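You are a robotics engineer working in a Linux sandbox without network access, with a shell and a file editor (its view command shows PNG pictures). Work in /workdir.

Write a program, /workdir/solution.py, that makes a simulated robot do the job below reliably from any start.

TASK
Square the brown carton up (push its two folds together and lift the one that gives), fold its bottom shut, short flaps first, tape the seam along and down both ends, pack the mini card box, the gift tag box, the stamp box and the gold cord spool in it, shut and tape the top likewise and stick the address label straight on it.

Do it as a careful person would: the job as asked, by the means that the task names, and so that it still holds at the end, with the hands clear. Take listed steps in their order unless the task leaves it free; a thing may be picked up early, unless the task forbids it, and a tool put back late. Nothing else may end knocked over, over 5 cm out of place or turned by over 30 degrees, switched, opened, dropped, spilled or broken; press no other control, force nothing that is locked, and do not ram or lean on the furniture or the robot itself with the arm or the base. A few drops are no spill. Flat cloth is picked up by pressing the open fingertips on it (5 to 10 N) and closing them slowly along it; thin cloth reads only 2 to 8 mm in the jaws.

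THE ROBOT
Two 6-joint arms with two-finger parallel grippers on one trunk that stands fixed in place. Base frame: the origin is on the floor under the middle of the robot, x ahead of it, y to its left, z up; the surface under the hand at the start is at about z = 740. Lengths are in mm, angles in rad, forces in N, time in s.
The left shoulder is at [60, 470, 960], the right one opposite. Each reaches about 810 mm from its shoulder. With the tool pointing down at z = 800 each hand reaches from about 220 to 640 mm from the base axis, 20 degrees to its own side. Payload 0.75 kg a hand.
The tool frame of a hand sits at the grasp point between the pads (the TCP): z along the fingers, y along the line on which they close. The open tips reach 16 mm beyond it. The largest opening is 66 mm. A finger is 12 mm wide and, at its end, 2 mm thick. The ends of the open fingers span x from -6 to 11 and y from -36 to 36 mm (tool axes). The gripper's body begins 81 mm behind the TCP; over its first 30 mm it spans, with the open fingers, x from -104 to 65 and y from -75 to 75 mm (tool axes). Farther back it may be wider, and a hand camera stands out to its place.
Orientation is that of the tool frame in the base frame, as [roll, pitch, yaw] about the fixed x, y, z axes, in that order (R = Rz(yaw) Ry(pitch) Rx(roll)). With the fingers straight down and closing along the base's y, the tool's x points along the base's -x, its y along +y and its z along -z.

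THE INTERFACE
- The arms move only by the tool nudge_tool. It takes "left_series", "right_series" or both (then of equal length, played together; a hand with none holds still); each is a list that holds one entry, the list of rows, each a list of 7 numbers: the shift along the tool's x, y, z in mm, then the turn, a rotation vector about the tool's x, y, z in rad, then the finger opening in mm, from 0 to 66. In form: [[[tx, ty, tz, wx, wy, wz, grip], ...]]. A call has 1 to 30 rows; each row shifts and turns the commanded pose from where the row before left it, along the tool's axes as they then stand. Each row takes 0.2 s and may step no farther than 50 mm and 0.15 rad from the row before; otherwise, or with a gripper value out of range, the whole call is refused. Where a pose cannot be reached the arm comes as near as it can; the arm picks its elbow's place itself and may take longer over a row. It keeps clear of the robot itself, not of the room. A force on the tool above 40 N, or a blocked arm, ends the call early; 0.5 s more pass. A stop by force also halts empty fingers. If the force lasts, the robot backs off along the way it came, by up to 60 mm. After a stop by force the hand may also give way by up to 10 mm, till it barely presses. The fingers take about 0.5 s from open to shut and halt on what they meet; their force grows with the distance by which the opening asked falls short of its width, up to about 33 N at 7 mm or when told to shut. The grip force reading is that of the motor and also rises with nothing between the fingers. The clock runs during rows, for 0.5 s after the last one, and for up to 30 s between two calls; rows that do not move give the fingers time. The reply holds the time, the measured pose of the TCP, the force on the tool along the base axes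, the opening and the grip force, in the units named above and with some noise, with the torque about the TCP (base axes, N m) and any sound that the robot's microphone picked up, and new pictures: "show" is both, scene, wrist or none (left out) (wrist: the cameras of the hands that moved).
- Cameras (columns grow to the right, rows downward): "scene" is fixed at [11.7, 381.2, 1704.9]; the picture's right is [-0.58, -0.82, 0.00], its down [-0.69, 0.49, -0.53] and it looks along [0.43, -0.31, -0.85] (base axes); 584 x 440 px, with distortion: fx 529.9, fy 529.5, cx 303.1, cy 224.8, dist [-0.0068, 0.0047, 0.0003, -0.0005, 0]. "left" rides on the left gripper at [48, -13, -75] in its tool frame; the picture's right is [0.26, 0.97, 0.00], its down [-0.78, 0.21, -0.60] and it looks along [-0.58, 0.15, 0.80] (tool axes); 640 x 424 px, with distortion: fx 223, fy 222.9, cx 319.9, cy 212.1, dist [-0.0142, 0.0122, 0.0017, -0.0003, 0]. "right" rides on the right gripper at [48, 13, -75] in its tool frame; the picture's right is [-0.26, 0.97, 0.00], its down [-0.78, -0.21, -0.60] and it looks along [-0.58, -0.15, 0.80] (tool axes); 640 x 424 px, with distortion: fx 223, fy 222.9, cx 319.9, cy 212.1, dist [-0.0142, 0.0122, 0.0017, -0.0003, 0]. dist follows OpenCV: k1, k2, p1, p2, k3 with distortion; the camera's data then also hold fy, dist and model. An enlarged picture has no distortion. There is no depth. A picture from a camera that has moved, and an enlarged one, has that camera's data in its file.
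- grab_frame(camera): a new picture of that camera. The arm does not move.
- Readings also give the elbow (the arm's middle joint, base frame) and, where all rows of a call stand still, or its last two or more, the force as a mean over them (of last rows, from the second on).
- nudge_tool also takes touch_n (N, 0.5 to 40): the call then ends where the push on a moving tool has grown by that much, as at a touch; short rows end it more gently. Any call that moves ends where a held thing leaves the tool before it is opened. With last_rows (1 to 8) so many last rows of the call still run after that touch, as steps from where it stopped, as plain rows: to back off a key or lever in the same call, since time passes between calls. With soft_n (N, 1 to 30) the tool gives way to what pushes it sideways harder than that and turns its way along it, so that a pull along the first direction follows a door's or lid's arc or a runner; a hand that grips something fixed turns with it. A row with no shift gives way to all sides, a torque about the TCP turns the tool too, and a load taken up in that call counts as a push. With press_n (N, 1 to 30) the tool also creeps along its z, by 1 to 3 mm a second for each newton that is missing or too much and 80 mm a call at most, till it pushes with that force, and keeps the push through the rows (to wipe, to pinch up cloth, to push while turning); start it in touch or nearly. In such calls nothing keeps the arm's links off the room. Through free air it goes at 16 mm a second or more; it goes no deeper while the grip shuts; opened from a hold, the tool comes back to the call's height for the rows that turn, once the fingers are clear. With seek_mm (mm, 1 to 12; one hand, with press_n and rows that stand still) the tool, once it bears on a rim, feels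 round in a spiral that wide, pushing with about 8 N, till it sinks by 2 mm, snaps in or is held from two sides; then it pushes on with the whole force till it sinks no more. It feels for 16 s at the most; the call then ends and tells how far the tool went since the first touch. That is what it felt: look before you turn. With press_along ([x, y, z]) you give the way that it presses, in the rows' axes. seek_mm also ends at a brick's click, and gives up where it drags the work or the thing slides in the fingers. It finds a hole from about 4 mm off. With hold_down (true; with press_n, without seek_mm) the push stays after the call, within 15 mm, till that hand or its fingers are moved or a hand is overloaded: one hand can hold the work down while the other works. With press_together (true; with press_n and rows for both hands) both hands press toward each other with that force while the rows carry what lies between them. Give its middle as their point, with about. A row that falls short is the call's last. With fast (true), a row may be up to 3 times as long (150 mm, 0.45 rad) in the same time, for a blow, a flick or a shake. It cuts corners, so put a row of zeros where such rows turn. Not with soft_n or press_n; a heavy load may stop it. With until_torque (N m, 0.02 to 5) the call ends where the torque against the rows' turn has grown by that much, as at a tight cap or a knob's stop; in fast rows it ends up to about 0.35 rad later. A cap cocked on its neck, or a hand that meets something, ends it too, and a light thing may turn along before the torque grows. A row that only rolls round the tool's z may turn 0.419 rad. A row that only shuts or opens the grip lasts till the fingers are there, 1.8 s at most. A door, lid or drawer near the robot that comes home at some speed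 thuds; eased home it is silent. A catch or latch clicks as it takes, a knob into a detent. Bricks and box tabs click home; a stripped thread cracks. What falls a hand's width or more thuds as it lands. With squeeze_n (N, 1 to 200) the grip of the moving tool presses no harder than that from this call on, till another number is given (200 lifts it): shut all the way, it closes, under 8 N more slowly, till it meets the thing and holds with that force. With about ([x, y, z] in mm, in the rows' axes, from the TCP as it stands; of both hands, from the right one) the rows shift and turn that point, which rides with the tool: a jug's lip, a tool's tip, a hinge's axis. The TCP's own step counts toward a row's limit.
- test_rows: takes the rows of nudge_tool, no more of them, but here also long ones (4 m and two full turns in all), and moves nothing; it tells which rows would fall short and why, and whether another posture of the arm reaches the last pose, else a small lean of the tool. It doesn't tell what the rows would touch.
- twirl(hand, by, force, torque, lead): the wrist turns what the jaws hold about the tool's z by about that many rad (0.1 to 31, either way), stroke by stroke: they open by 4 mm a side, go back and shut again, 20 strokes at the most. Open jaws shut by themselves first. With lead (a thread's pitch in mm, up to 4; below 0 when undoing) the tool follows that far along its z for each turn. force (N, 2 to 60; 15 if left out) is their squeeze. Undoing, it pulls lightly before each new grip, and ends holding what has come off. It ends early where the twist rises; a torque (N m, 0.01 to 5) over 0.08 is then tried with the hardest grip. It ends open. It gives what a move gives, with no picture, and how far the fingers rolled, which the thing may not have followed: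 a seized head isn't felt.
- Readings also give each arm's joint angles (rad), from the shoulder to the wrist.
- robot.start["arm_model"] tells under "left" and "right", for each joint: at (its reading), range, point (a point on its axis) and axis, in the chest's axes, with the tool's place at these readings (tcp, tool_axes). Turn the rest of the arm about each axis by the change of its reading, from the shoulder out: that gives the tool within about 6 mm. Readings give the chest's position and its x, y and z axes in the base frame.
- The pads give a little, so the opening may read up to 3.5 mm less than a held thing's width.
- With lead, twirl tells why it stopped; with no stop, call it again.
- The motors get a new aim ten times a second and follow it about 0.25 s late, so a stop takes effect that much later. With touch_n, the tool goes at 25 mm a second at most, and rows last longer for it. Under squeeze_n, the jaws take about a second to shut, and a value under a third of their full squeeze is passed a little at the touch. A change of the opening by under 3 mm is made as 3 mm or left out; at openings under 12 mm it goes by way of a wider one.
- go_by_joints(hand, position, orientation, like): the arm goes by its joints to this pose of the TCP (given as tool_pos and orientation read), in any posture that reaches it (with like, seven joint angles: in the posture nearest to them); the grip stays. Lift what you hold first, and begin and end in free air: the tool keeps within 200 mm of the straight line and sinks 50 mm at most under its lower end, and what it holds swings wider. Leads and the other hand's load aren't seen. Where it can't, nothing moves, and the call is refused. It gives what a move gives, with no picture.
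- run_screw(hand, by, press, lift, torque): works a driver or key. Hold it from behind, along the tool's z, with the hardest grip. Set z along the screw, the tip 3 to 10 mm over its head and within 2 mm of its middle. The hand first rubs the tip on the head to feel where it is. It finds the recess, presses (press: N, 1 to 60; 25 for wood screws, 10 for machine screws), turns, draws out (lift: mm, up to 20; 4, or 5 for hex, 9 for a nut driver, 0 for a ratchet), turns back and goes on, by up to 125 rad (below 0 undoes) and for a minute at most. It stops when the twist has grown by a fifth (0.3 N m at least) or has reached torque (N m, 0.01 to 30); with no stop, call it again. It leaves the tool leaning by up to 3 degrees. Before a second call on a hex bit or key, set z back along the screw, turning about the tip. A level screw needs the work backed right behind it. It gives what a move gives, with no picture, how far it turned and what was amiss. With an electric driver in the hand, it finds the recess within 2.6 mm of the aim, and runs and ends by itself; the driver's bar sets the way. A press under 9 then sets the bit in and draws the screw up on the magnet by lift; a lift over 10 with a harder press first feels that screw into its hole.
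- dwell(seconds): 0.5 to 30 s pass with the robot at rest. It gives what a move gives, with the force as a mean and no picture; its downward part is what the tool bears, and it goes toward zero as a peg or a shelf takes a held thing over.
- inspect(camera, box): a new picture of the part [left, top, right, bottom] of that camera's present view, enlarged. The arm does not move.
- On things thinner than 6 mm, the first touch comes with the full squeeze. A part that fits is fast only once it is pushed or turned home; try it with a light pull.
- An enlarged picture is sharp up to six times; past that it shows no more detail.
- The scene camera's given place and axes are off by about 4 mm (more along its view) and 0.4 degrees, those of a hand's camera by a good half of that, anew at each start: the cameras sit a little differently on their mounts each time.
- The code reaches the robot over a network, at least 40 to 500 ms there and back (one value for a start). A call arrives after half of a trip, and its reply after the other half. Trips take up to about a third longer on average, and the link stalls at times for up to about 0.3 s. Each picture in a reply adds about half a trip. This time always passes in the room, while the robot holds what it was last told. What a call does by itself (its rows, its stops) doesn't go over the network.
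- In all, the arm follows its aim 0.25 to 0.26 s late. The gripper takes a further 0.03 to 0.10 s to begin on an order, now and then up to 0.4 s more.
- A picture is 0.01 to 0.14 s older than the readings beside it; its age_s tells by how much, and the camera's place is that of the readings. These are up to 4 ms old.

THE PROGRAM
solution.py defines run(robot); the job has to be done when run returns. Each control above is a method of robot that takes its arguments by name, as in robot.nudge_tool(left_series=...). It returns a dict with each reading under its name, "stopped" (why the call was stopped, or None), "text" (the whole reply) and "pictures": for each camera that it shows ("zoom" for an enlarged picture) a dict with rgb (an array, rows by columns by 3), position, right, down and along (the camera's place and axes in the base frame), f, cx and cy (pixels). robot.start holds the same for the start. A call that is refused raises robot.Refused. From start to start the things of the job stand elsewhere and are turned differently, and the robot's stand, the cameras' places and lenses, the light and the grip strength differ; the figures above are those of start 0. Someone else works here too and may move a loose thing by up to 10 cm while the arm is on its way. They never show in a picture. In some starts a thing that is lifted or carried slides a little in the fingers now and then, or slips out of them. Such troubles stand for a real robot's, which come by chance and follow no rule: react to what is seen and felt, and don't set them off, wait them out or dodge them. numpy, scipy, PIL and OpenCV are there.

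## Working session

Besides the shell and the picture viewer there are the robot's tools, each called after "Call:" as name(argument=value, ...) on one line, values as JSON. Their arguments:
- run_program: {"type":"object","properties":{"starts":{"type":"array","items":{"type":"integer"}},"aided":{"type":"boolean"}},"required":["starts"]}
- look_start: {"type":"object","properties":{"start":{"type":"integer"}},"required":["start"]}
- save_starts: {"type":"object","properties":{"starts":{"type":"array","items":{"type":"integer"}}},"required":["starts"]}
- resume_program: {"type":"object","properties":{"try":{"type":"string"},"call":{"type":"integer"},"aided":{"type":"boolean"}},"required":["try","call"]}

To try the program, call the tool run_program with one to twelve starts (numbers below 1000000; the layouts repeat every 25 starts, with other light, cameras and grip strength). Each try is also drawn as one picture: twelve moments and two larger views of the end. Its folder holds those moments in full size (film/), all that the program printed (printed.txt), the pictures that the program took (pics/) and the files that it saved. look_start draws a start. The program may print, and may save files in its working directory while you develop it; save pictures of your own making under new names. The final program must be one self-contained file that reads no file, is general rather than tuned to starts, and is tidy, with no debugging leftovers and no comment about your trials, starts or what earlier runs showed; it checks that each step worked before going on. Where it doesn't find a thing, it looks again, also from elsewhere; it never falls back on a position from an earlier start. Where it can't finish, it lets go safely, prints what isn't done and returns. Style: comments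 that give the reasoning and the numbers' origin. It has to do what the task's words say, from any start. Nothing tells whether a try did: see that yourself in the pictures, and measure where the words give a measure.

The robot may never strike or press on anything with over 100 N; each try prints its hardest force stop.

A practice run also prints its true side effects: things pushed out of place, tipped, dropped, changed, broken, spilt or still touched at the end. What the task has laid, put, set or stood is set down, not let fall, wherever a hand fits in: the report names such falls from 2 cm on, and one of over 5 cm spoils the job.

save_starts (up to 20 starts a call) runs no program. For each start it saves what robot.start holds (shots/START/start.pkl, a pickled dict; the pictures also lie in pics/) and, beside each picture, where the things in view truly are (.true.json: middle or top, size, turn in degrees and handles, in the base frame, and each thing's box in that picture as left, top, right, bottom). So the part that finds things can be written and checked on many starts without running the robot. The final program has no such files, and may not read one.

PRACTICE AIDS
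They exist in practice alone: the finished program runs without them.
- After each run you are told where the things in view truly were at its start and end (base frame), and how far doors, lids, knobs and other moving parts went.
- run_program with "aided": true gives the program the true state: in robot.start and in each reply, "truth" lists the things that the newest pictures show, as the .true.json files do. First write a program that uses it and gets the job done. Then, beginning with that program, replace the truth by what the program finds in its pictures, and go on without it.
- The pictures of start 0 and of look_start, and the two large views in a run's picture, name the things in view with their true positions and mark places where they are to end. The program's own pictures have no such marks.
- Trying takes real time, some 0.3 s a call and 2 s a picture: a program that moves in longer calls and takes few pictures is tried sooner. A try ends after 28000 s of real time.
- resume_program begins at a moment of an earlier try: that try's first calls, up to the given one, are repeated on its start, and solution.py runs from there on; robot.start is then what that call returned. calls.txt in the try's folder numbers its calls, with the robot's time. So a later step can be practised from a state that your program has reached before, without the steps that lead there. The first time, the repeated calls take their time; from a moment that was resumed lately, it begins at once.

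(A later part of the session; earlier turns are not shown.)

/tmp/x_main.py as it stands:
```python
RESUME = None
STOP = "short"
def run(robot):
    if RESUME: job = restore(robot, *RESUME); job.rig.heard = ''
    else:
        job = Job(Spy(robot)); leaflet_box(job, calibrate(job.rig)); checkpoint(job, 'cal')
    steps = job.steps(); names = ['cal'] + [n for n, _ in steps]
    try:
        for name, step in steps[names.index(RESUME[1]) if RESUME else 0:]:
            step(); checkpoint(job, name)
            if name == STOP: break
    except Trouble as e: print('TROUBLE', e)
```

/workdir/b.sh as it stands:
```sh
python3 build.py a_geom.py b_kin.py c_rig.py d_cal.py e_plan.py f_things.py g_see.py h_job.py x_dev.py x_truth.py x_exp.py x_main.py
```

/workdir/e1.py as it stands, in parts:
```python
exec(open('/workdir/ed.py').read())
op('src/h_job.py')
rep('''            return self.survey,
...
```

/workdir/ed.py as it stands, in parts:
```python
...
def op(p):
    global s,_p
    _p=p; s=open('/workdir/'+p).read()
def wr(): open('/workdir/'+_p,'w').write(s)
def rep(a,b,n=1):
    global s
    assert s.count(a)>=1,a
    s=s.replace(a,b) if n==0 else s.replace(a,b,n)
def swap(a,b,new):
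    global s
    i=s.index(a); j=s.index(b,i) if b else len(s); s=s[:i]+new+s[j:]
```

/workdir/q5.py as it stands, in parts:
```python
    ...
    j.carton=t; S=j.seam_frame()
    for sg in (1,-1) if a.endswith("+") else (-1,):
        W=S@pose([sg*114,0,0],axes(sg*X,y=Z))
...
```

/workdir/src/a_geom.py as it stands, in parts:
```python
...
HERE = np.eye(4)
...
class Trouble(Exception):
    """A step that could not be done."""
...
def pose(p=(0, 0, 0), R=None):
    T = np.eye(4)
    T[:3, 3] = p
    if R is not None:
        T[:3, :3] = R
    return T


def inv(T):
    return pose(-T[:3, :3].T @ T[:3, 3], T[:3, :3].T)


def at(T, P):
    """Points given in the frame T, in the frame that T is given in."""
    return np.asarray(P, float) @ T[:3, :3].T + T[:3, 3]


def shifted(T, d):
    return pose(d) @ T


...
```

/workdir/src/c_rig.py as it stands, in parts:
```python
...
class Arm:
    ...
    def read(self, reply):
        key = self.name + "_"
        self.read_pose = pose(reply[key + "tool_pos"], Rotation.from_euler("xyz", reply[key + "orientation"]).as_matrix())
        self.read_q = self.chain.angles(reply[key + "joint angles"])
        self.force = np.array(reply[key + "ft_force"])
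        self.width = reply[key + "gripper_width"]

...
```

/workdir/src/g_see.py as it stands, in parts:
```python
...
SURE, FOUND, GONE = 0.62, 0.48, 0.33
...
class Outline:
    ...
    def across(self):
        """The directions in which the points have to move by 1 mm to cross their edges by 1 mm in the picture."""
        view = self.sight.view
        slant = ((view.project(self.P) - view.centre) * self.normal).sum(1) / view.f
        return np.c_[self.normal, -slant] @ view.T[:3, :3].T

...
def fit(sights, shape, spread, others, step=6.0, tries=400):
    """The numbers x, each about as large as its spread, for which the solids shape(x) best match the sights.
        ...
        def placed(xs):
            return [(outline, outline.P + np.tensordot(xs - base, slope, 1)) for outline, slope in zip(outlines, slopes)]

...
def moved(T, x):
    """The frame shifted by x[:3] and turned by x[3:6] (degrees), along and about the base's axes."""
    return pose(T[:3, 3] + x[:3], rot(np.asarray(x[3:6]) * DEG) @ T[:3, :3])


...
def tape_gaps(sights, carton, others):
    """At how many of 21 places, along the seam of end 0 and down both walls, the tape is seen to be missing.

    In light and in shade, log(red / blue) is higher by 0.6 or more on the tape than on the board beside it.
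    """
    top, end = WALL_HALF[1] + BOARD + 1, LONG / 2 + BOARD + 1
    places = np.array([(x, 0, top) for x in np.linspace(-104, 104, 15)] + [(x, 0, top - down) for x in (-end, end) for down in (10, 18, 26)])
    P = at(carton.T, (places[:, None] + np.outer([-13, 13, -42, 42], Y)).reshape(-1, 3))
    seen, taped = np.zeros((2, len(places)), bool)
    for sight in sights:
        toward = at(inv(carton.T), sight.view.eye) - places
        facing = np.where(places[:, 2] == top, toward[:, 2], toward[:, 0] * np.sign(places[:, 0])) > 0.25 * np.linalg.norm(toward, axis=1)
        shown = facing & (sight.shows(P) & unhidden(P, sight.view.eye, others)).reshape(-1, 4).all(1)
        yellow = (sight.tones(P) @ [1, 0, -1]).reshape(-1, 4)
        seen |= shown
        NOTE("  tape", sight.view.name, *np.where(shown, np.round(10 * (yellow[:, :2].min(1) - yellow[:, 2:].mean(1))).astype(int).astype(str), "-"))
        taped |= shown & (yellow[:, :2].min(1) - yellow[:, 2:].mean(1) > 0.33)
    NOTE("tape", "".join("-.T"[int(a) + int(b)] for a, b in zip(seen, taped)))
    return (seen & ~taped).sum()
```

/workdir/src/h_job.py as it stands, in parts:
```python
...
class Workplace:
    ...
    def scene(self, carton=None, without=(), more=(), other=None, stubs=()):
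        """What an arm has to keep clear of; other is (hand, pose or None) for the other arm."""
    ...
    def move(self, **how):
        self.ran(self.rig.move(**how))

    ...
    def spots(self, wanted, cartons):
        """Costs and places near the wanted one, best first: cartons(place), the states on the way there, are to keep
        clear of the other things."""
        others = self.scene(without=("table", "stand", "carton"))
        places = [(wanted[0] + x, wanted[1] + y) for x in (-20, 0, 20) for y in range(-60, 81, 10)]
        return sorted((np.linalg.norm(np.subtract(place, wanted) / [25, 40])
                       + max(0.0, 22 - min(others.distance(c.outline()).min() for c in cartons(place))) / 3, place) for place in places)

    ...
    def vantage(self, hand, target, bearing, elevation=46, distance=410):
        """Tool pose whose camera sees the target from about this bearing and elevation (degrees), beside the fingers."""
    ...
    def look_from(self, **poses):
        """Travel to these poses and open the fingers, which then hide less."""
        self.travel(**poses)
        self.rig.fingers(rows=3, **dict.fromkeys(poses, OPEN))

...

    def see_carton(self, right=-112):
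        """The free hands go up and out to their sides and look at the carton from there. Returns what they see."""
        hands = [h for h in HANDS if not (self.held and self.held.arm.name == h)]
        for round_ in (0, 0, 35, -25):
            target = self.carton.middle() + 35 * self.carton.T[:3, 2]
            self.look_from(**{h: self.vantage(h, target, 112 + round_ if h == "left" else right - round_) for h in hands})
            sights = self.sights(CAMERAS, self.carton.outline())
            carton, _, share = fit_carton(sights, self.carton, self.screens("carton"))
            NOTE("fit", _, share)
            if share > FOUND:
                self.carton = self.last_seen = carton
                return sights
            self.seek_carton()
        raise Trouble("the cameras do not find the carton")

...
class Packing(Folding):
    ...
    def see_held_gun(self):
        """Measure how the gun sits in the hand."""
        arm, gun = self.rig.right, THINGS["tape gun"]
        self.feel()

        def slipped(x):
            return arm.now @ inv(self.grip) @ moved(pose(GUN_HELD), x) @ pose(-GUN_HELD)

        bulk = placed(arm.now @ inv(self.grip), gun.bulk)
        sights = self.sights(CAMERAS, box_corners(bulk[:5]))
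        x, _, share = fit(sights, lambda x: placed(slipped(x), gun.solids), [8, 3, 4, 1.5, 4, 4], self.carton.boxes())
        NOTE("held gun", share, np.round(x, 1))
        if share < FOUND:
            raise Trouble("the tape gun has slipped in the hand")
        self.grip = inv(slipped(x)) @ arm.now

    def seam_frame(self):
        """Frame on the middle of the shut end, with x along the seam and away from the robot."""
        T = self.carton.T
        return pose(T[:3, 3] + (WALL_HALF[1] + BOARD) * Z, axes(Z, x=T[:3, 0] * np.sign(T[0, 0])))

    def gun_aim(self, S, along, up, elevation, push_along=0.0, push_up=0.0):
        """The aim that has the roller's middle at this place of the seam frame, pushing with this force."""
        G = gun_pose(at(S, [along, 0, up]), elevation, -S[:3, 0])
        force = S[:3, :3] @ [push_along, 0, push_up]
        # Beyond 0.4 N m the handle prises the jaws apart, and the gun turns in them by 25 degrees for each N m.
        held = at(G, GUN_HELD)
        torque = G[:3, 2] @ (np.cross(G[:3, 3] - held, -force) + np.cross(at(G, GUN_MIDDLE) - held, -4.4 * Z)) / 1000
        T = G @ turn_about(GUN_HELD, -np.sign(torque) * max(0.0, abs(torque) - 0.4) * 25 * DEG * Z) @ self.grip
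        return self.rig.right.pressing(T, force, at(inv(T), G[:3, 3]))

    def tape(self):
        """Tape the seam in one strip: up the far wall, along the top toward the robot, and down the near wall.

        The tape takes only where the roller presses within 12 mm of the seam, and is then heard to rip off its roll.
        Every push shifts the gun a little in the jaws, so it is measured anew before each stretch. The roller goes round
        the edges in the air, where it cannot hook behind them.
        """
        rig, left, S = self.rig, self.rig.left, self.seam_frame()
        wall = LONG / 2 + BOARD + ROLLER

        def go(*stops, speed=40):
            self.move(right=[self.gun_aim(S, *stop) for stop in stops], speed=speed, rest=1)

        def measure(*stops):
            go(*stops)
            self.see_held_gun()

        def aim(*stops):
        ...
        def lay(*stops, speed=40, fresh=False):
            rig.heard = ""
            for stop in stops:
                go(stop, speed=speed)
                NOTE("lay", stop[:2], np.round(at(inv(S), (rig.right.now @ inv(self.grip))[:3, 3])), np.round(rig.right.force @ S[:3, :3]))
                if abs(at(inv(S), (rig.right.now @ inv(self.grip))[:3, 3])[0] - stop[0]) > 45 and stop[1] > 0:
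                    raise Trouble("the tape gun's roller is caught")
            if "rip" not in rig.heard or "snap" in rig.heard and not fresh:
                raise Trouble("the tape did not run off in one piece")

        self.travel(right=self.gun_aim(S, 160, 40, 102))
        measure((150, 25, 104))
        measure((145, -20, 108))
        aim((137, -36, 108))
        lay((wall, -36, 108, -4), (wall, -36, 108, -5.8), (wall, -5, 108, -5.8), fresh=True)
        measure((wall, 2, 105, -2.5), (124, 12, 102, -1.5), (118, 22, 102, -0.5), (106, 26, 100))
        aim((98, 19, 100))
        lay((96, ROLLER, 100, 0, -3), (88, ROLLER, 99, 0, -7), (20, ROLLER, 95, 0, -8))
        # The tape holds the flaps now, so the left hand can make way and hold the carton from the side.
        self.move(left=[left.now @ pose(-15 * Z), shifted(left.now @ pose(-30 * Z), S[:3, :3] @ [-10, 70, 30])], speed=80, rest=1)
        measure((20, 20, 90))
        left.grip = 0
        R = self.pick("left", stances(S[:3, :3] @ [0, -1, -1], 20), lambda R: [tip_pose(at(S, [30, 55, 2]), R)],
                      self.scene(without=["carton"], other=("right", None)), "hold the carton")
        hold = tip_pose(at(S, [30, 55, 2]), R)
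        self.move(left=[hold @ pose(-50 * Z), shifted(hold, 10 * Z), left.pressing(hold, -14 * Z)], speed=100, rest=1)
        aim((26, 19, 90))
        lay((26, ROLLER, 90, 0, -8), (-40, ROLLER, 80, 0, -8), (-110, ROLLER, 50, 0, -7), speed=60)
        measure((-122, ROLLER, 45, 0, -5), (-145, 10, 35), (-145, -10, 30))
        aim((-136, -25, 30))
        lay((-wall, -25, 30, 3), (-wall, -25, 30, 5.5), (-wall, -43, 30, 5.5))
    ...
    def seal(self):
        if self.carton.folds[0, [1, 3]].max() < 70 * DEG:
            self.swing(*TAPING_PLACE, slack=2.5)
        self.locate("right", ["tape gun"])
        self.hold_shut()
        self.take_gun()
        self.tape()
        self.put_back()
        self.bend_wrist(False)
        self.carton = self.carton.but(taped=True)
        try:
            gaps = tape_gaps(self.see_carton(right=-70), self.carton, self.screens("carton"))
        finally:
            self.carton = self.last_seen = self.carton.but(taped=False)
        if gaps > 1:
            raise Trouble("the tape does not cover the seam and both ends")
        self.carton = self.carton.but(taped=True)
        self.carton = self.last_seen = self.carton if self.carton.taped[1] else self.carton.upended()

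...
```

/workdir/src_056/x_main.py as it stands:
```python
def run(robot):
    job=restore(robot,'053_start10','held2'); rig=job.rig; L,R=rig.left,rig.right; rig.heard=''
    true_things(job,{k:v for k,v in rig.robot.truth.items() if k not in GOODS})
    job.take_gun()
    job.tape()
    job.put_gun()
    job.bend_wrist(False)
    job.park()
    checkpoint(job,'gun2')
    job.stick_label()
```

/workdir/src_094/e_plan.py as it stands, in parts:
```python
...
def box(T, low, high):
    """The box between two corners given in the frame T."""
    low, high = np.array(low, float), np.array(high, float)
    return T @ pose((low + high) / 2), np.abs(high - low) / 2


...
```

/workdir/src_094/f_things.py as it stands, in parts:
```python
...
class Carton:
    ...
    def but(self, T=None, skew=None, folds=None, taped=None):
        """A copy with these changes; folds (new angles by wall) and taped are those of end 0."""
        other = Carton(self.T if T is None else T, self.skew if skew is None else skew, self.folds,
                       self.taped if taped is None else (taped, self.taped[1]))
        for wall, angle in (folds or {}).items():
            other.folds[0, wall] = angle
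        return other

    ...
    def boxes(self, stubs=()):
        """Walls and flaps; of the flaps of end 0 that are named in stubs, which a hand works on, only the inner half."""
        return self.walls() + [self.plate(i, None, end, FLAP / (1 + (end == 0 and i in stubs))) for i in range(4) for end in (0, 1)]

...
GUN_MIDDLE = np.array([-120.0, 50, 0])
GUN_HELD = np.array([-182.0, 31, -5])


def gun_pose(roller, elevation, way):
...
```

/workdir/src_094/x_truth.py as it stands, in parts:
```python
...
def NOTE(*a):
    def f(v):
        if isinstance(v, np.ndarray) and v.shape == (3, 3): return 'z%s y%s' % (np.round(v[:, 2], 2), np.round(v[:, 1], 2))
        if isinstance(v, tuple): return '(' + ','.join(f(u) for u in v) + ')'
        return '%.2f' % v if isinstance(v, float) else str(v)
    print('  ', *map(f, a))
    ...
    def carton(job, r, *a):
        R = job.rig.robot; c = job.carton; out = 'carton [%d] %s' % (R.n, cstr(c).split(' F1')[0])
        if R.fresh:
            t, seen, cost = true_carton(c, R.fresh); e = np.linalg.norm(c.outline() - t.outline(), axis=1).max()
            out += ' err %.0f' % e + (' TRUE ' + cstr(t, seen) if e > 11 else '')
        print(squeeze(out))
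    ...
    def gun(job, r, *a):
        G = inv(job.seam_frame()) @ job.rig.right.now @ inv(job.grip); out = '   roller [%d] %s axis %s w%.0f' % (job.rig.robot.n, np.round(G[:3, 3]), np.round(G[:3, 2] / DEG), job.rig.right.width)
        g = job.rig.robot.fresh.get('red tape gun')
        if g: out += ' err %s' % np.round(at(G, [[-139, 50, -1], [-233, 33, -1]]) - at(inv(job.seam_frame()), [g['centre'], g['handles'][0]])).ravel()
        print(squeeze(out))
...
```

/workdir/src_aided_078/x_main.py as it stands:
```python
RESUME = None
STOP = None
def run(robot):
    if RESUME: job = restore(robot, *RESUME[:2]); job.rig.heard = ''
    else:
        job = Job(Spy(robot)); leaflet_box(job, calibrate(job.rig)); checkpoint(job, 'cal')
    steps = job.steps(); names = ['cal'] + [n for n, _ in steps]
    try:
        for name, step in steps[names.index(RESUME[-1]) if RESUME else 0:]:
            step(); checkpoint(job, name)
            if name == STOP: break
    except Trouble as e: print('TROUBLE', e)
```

```bash
cd /workdir; python3 - <<'E'
exec(open('/workdir/ed.py').read())
op('src/h_job.py')
rep('''        others = self.scene(without=("table", "stand", "carton"))
''','''        others = self.scene(without=("table", "stand", "carton"), more=placed(self.places["tape gun"], [GUN_HAND_ROOM]))
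''')
rep('''        """Measure how the gun sits in the hand."""''','''        """Measure how the gun sits in the hand, and where the carton has been pushed to."""''')
rep('''        self.grip = inv(slipped(x)) @ arm.now
''','''        self.grip, carton = inv(slipped(x)) @ arm.now, self.carton
        screens = placed(slipped(x), gun.bulk) + self.screens("carton")
        x, _, share = fit(sights, lambda x: carton.but(T=moved(carton.T, x)).boxes(), [6, 6, 0.5, 0.1, 0.1, 2], screens, 12.0)
        if share > SURE:
            self.carton = carton.but(T=moved(carton.T, x))
''')
rep('''    def gun_aim(self, S, along, up, elevation, push_along=0.0, push_up=0.0):
        """The aim that has the roller's middle at this place of the seam frame, pushing with this force."""
''','''    def gun_aim(self, along, up, elevation, push_along=0.0, push_up=0.0):
        """The aim that has the roller's middle at this place of the seam frame, pushing with this force."""
        S = self.seam_frame()
''')
rep('''        Every push shifts the gun a little in the jaws, so it is measured anew before each stretch. The roller goes round
        the edges in the air, where it cannot hook behind them.
        """
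        rig, left, S = self.rig, self.rig.left, self.seam_frame()
''','''        Every push shifts the gun a little in the jaws, so it is measured anew before each stretch. The roller goes round
        the edges in the air, where it cannot hook behind them. A stop on the way is given as gun_aim takes it; the tape
        takes from 3 N on, and the handle's elevations are those that keep the roll clear of the carton.
        """
        rig, left = self.rig, self.rig.left
''')
rep('self.gun_aim(S, *stop)','self.gun_aim(*stop)'); rep('self.gun_aim(S, 160','self.gun_aim(160')
swap('''                NOTE("lay", stop[:2]''','''                    raise Trouble("the tape gun's roller''','''                roller = (inv(self.seam_frame()) @ rig.right.now @ inv(self.grip))[:3, 3]
                NOTE("lay", stop[:2], np.round(roller))
                if abs(roller[0] - stop[0]) > 45 and stop[1] > 0:
''')
rep('''        self.move(left=[left.now @ pose(-15 * Z), shifted(left.now @ pose(-30 * Z), S[:3, :3] @ [-10, 70, 30])], speed=80, rest=1)
        measure((20, 20, 90))
        left.grip = 0
''','''        aside = self.seam_frame()[:3, :3] @ [-10, 70, 30]
        self.move(left=[left.now @ pose(-15 * Z), shifted(left.now @ pose(-30 * Z), aside)], speed=80, rest=1)
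        measure((20, 20, 90))
        left.grip, S = 0, self.seam_frame()
''')
rep('''    def see_carton(self, right=-112):
        """The free hands go up and out to their sides and look at the carton from there. Returns what they see."""''',
'''    def see_carton(self, right=(-112,)):
        """The free hands go up and out to their sides and look at the carton from there; right is that hand's vantage.
        Returns what they see."""''')
rep('''            self.look_from(**{h: self.vantage(h, target, 112 + round_ if h == "left" else right - round_) for h in hands})
''','''            places = {"left": (112 + round_,), "right": (right[0] - round_, *right[1:])}
            self.look_from(**{h: self.vantage(h, target, *places[h]) for h in hands})
''')
rep('''            gaps = tape_gaps(self.see_carton(right=-70), self.carton, self.screens("carton"))
''','''            sights = self.see_carton(right=(-58, 30, 310))     # low and near, so as to see the far wall
            gaps = tape_gaps(sights, self.carton, self.screens("carton"))
''')
wr()
op('src/f_things.py')
rep('''GUN_HELD = np.array([-182.0, 31, -5])
''','''GUN_HELD = np.array([-182.0, 31, -5])
GUN_HAND_ROOM = box(HERE, [-205, 0, -30], [-160, 78, 250])      # what the hand needs over the handle of the lying gun
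''')
wr()
op('src/g_see.py')
rep('''    P = at(carton.T, (places[:, None] + np.outer([-13, 13, -42, 42], Y)).reshape(-1, 3))
''','''    across = np.where(places[:, 2:] == top, [-11, 11, -42, 42], [-4, 4, -42, 42])     # two spots on the tape, two beside it
    P = at(carton.T, (places[:, None] + across[..., None] * Y).reshape(-1, 3))
''')
wr()
E
sed -i 's/for sg in (1,-1) if a.endswith("+") else (-1,):/for sg in (1,) if a.endswith("+") else (-1,):/' q5.py; python3 q5.py 101_207:330+ 101_207:483+ 101_207:815+ 101_205:328+ 101_206:406+ 101_206:742+ 101_203:690+ 101_205:673+ 101_221:659+ 101_201:674+; grep -n "gun_aim\|see_held_gun" fake.py src/x_*.py | cut -c1-120; timeout 550 python3 dall.py 1 1 6 4 24 1 8 3 2>&1 | tail -12 | cut -c1-220
```

```text
src/x_truth.py:92:    wrap_('sights', record); wrap_('see_carton', carton); wrap_('seek_carton', carton); wrap_('hold_sh
6: square_up(21s) ok 21 steps 5091 rows
4: square_up(19s) take_label(label 4.5) ok 21 steps 5050 rows
24: -
1: square_up(16s) ok 21 steps 5063 rows
8: square_up(16s) take_label(label 5.0) ok 21 steps 5019 rows
3: square_up(14s) ok 21 steps 4944 rows
```

View /workdir/v/a.png

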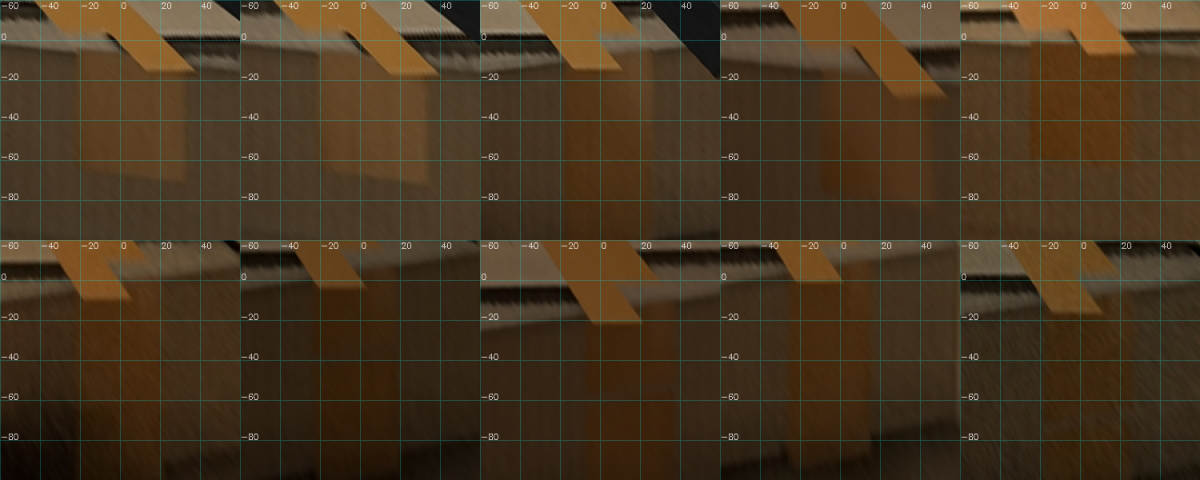

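```bash
cd /workdir && cat src/x_main.py && wc -l src/*.py && cp -r src src_101 && sh b.sh && wc -l solution.py && grep -n "def tape_gaps" -A60 src/*.py | cut -d: -f2- | cut -c1-170
```

```text
RESUME = []
STOP = None
def run(robot):
    instrument()
    job = restore_any(robot, RESUME) if RESUME else Job(Spy(robot))
    try: job.work()
    except Stop: pass
   125 src/a_geom.py
    89 src/b_kin.py
   278 src/c_rig.py
   176 src/d_cal.py
   210 src/e_plan.py
   193 src/f_things.py
   312 src/g_see.py
  1176 src/h_job.py
    34 src/x_cal.py
    80 src/x_dev.py
    34 src/x_exp.py
     7 src/x_main.py
    32 src/x_sag.py
    93 src/x_truth.py
  2839 total
2784 solution.py
293:def tape_gaps(sights, carton, others):
src/g_see.py-294-    """At how many of 21 places, along the seam of end 0 and down both walls, the tape is seen to be missing.
src/g_see.py-295-
src/g_see.py-296-    In light and in shade, log(red / blue) is higher by 0.6 or more on the tape than on the board beside it.
src/g_see.py-297-    """
src/g_see.py-298-    top, end = WALL_HALF[1] + BOARD + 1, LONG / 2 + BOARD + 1
src/g_see.py-299-    places = np.array([(x, 0, top) for x in np.linspace(-104, 104, 15)] + [(x, 0, top - down) for x in (-end, end) for down in (10, 18, 26)])
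, 2:] == top, [-11, 11, -42, 42], [-4, 4, -42, 42])     # two spots on the tape, two beside it
, None] + across[..., None] * Y).reshape(-1, 3))
src/g_see.py-302-    seen, taped = np.zeros((2, len(places)), bool)

src/g_see.py-304-        toward = at(inv(carton.T), sight.view.eye) - places
, 2] == top, toward[:, 2], toward[:, 0] * np.sign(places[:, 0])) > 0.25 * np.linalg.norm(toward, axis=1)
src/g_see.py-306-        shown = facing & (sight.shows(P) & unhidden(P, sight.view.eye, others)).reshape(-1, 4).all(1)
src/g_see.py-307-        yellow = (sight.tones(P) @ [1, 0, -1]).reshape(-1, 4)
src/g_see.py-308-        seen |= shown
, :2].min(1) - yellow[:, 2:].mean(1))).astype(int).astype(str), "-"))
, :2].min(1) - yellow[:, 2:].mean(1) > 0.33)
src/g_see.py-311-    NOTE("tape", "".join("-.T"[int(a) + int(b)] for a, b in zip(seen, taped)))
src/g_see.py-312-    return (seen & ~taped).sum()
```

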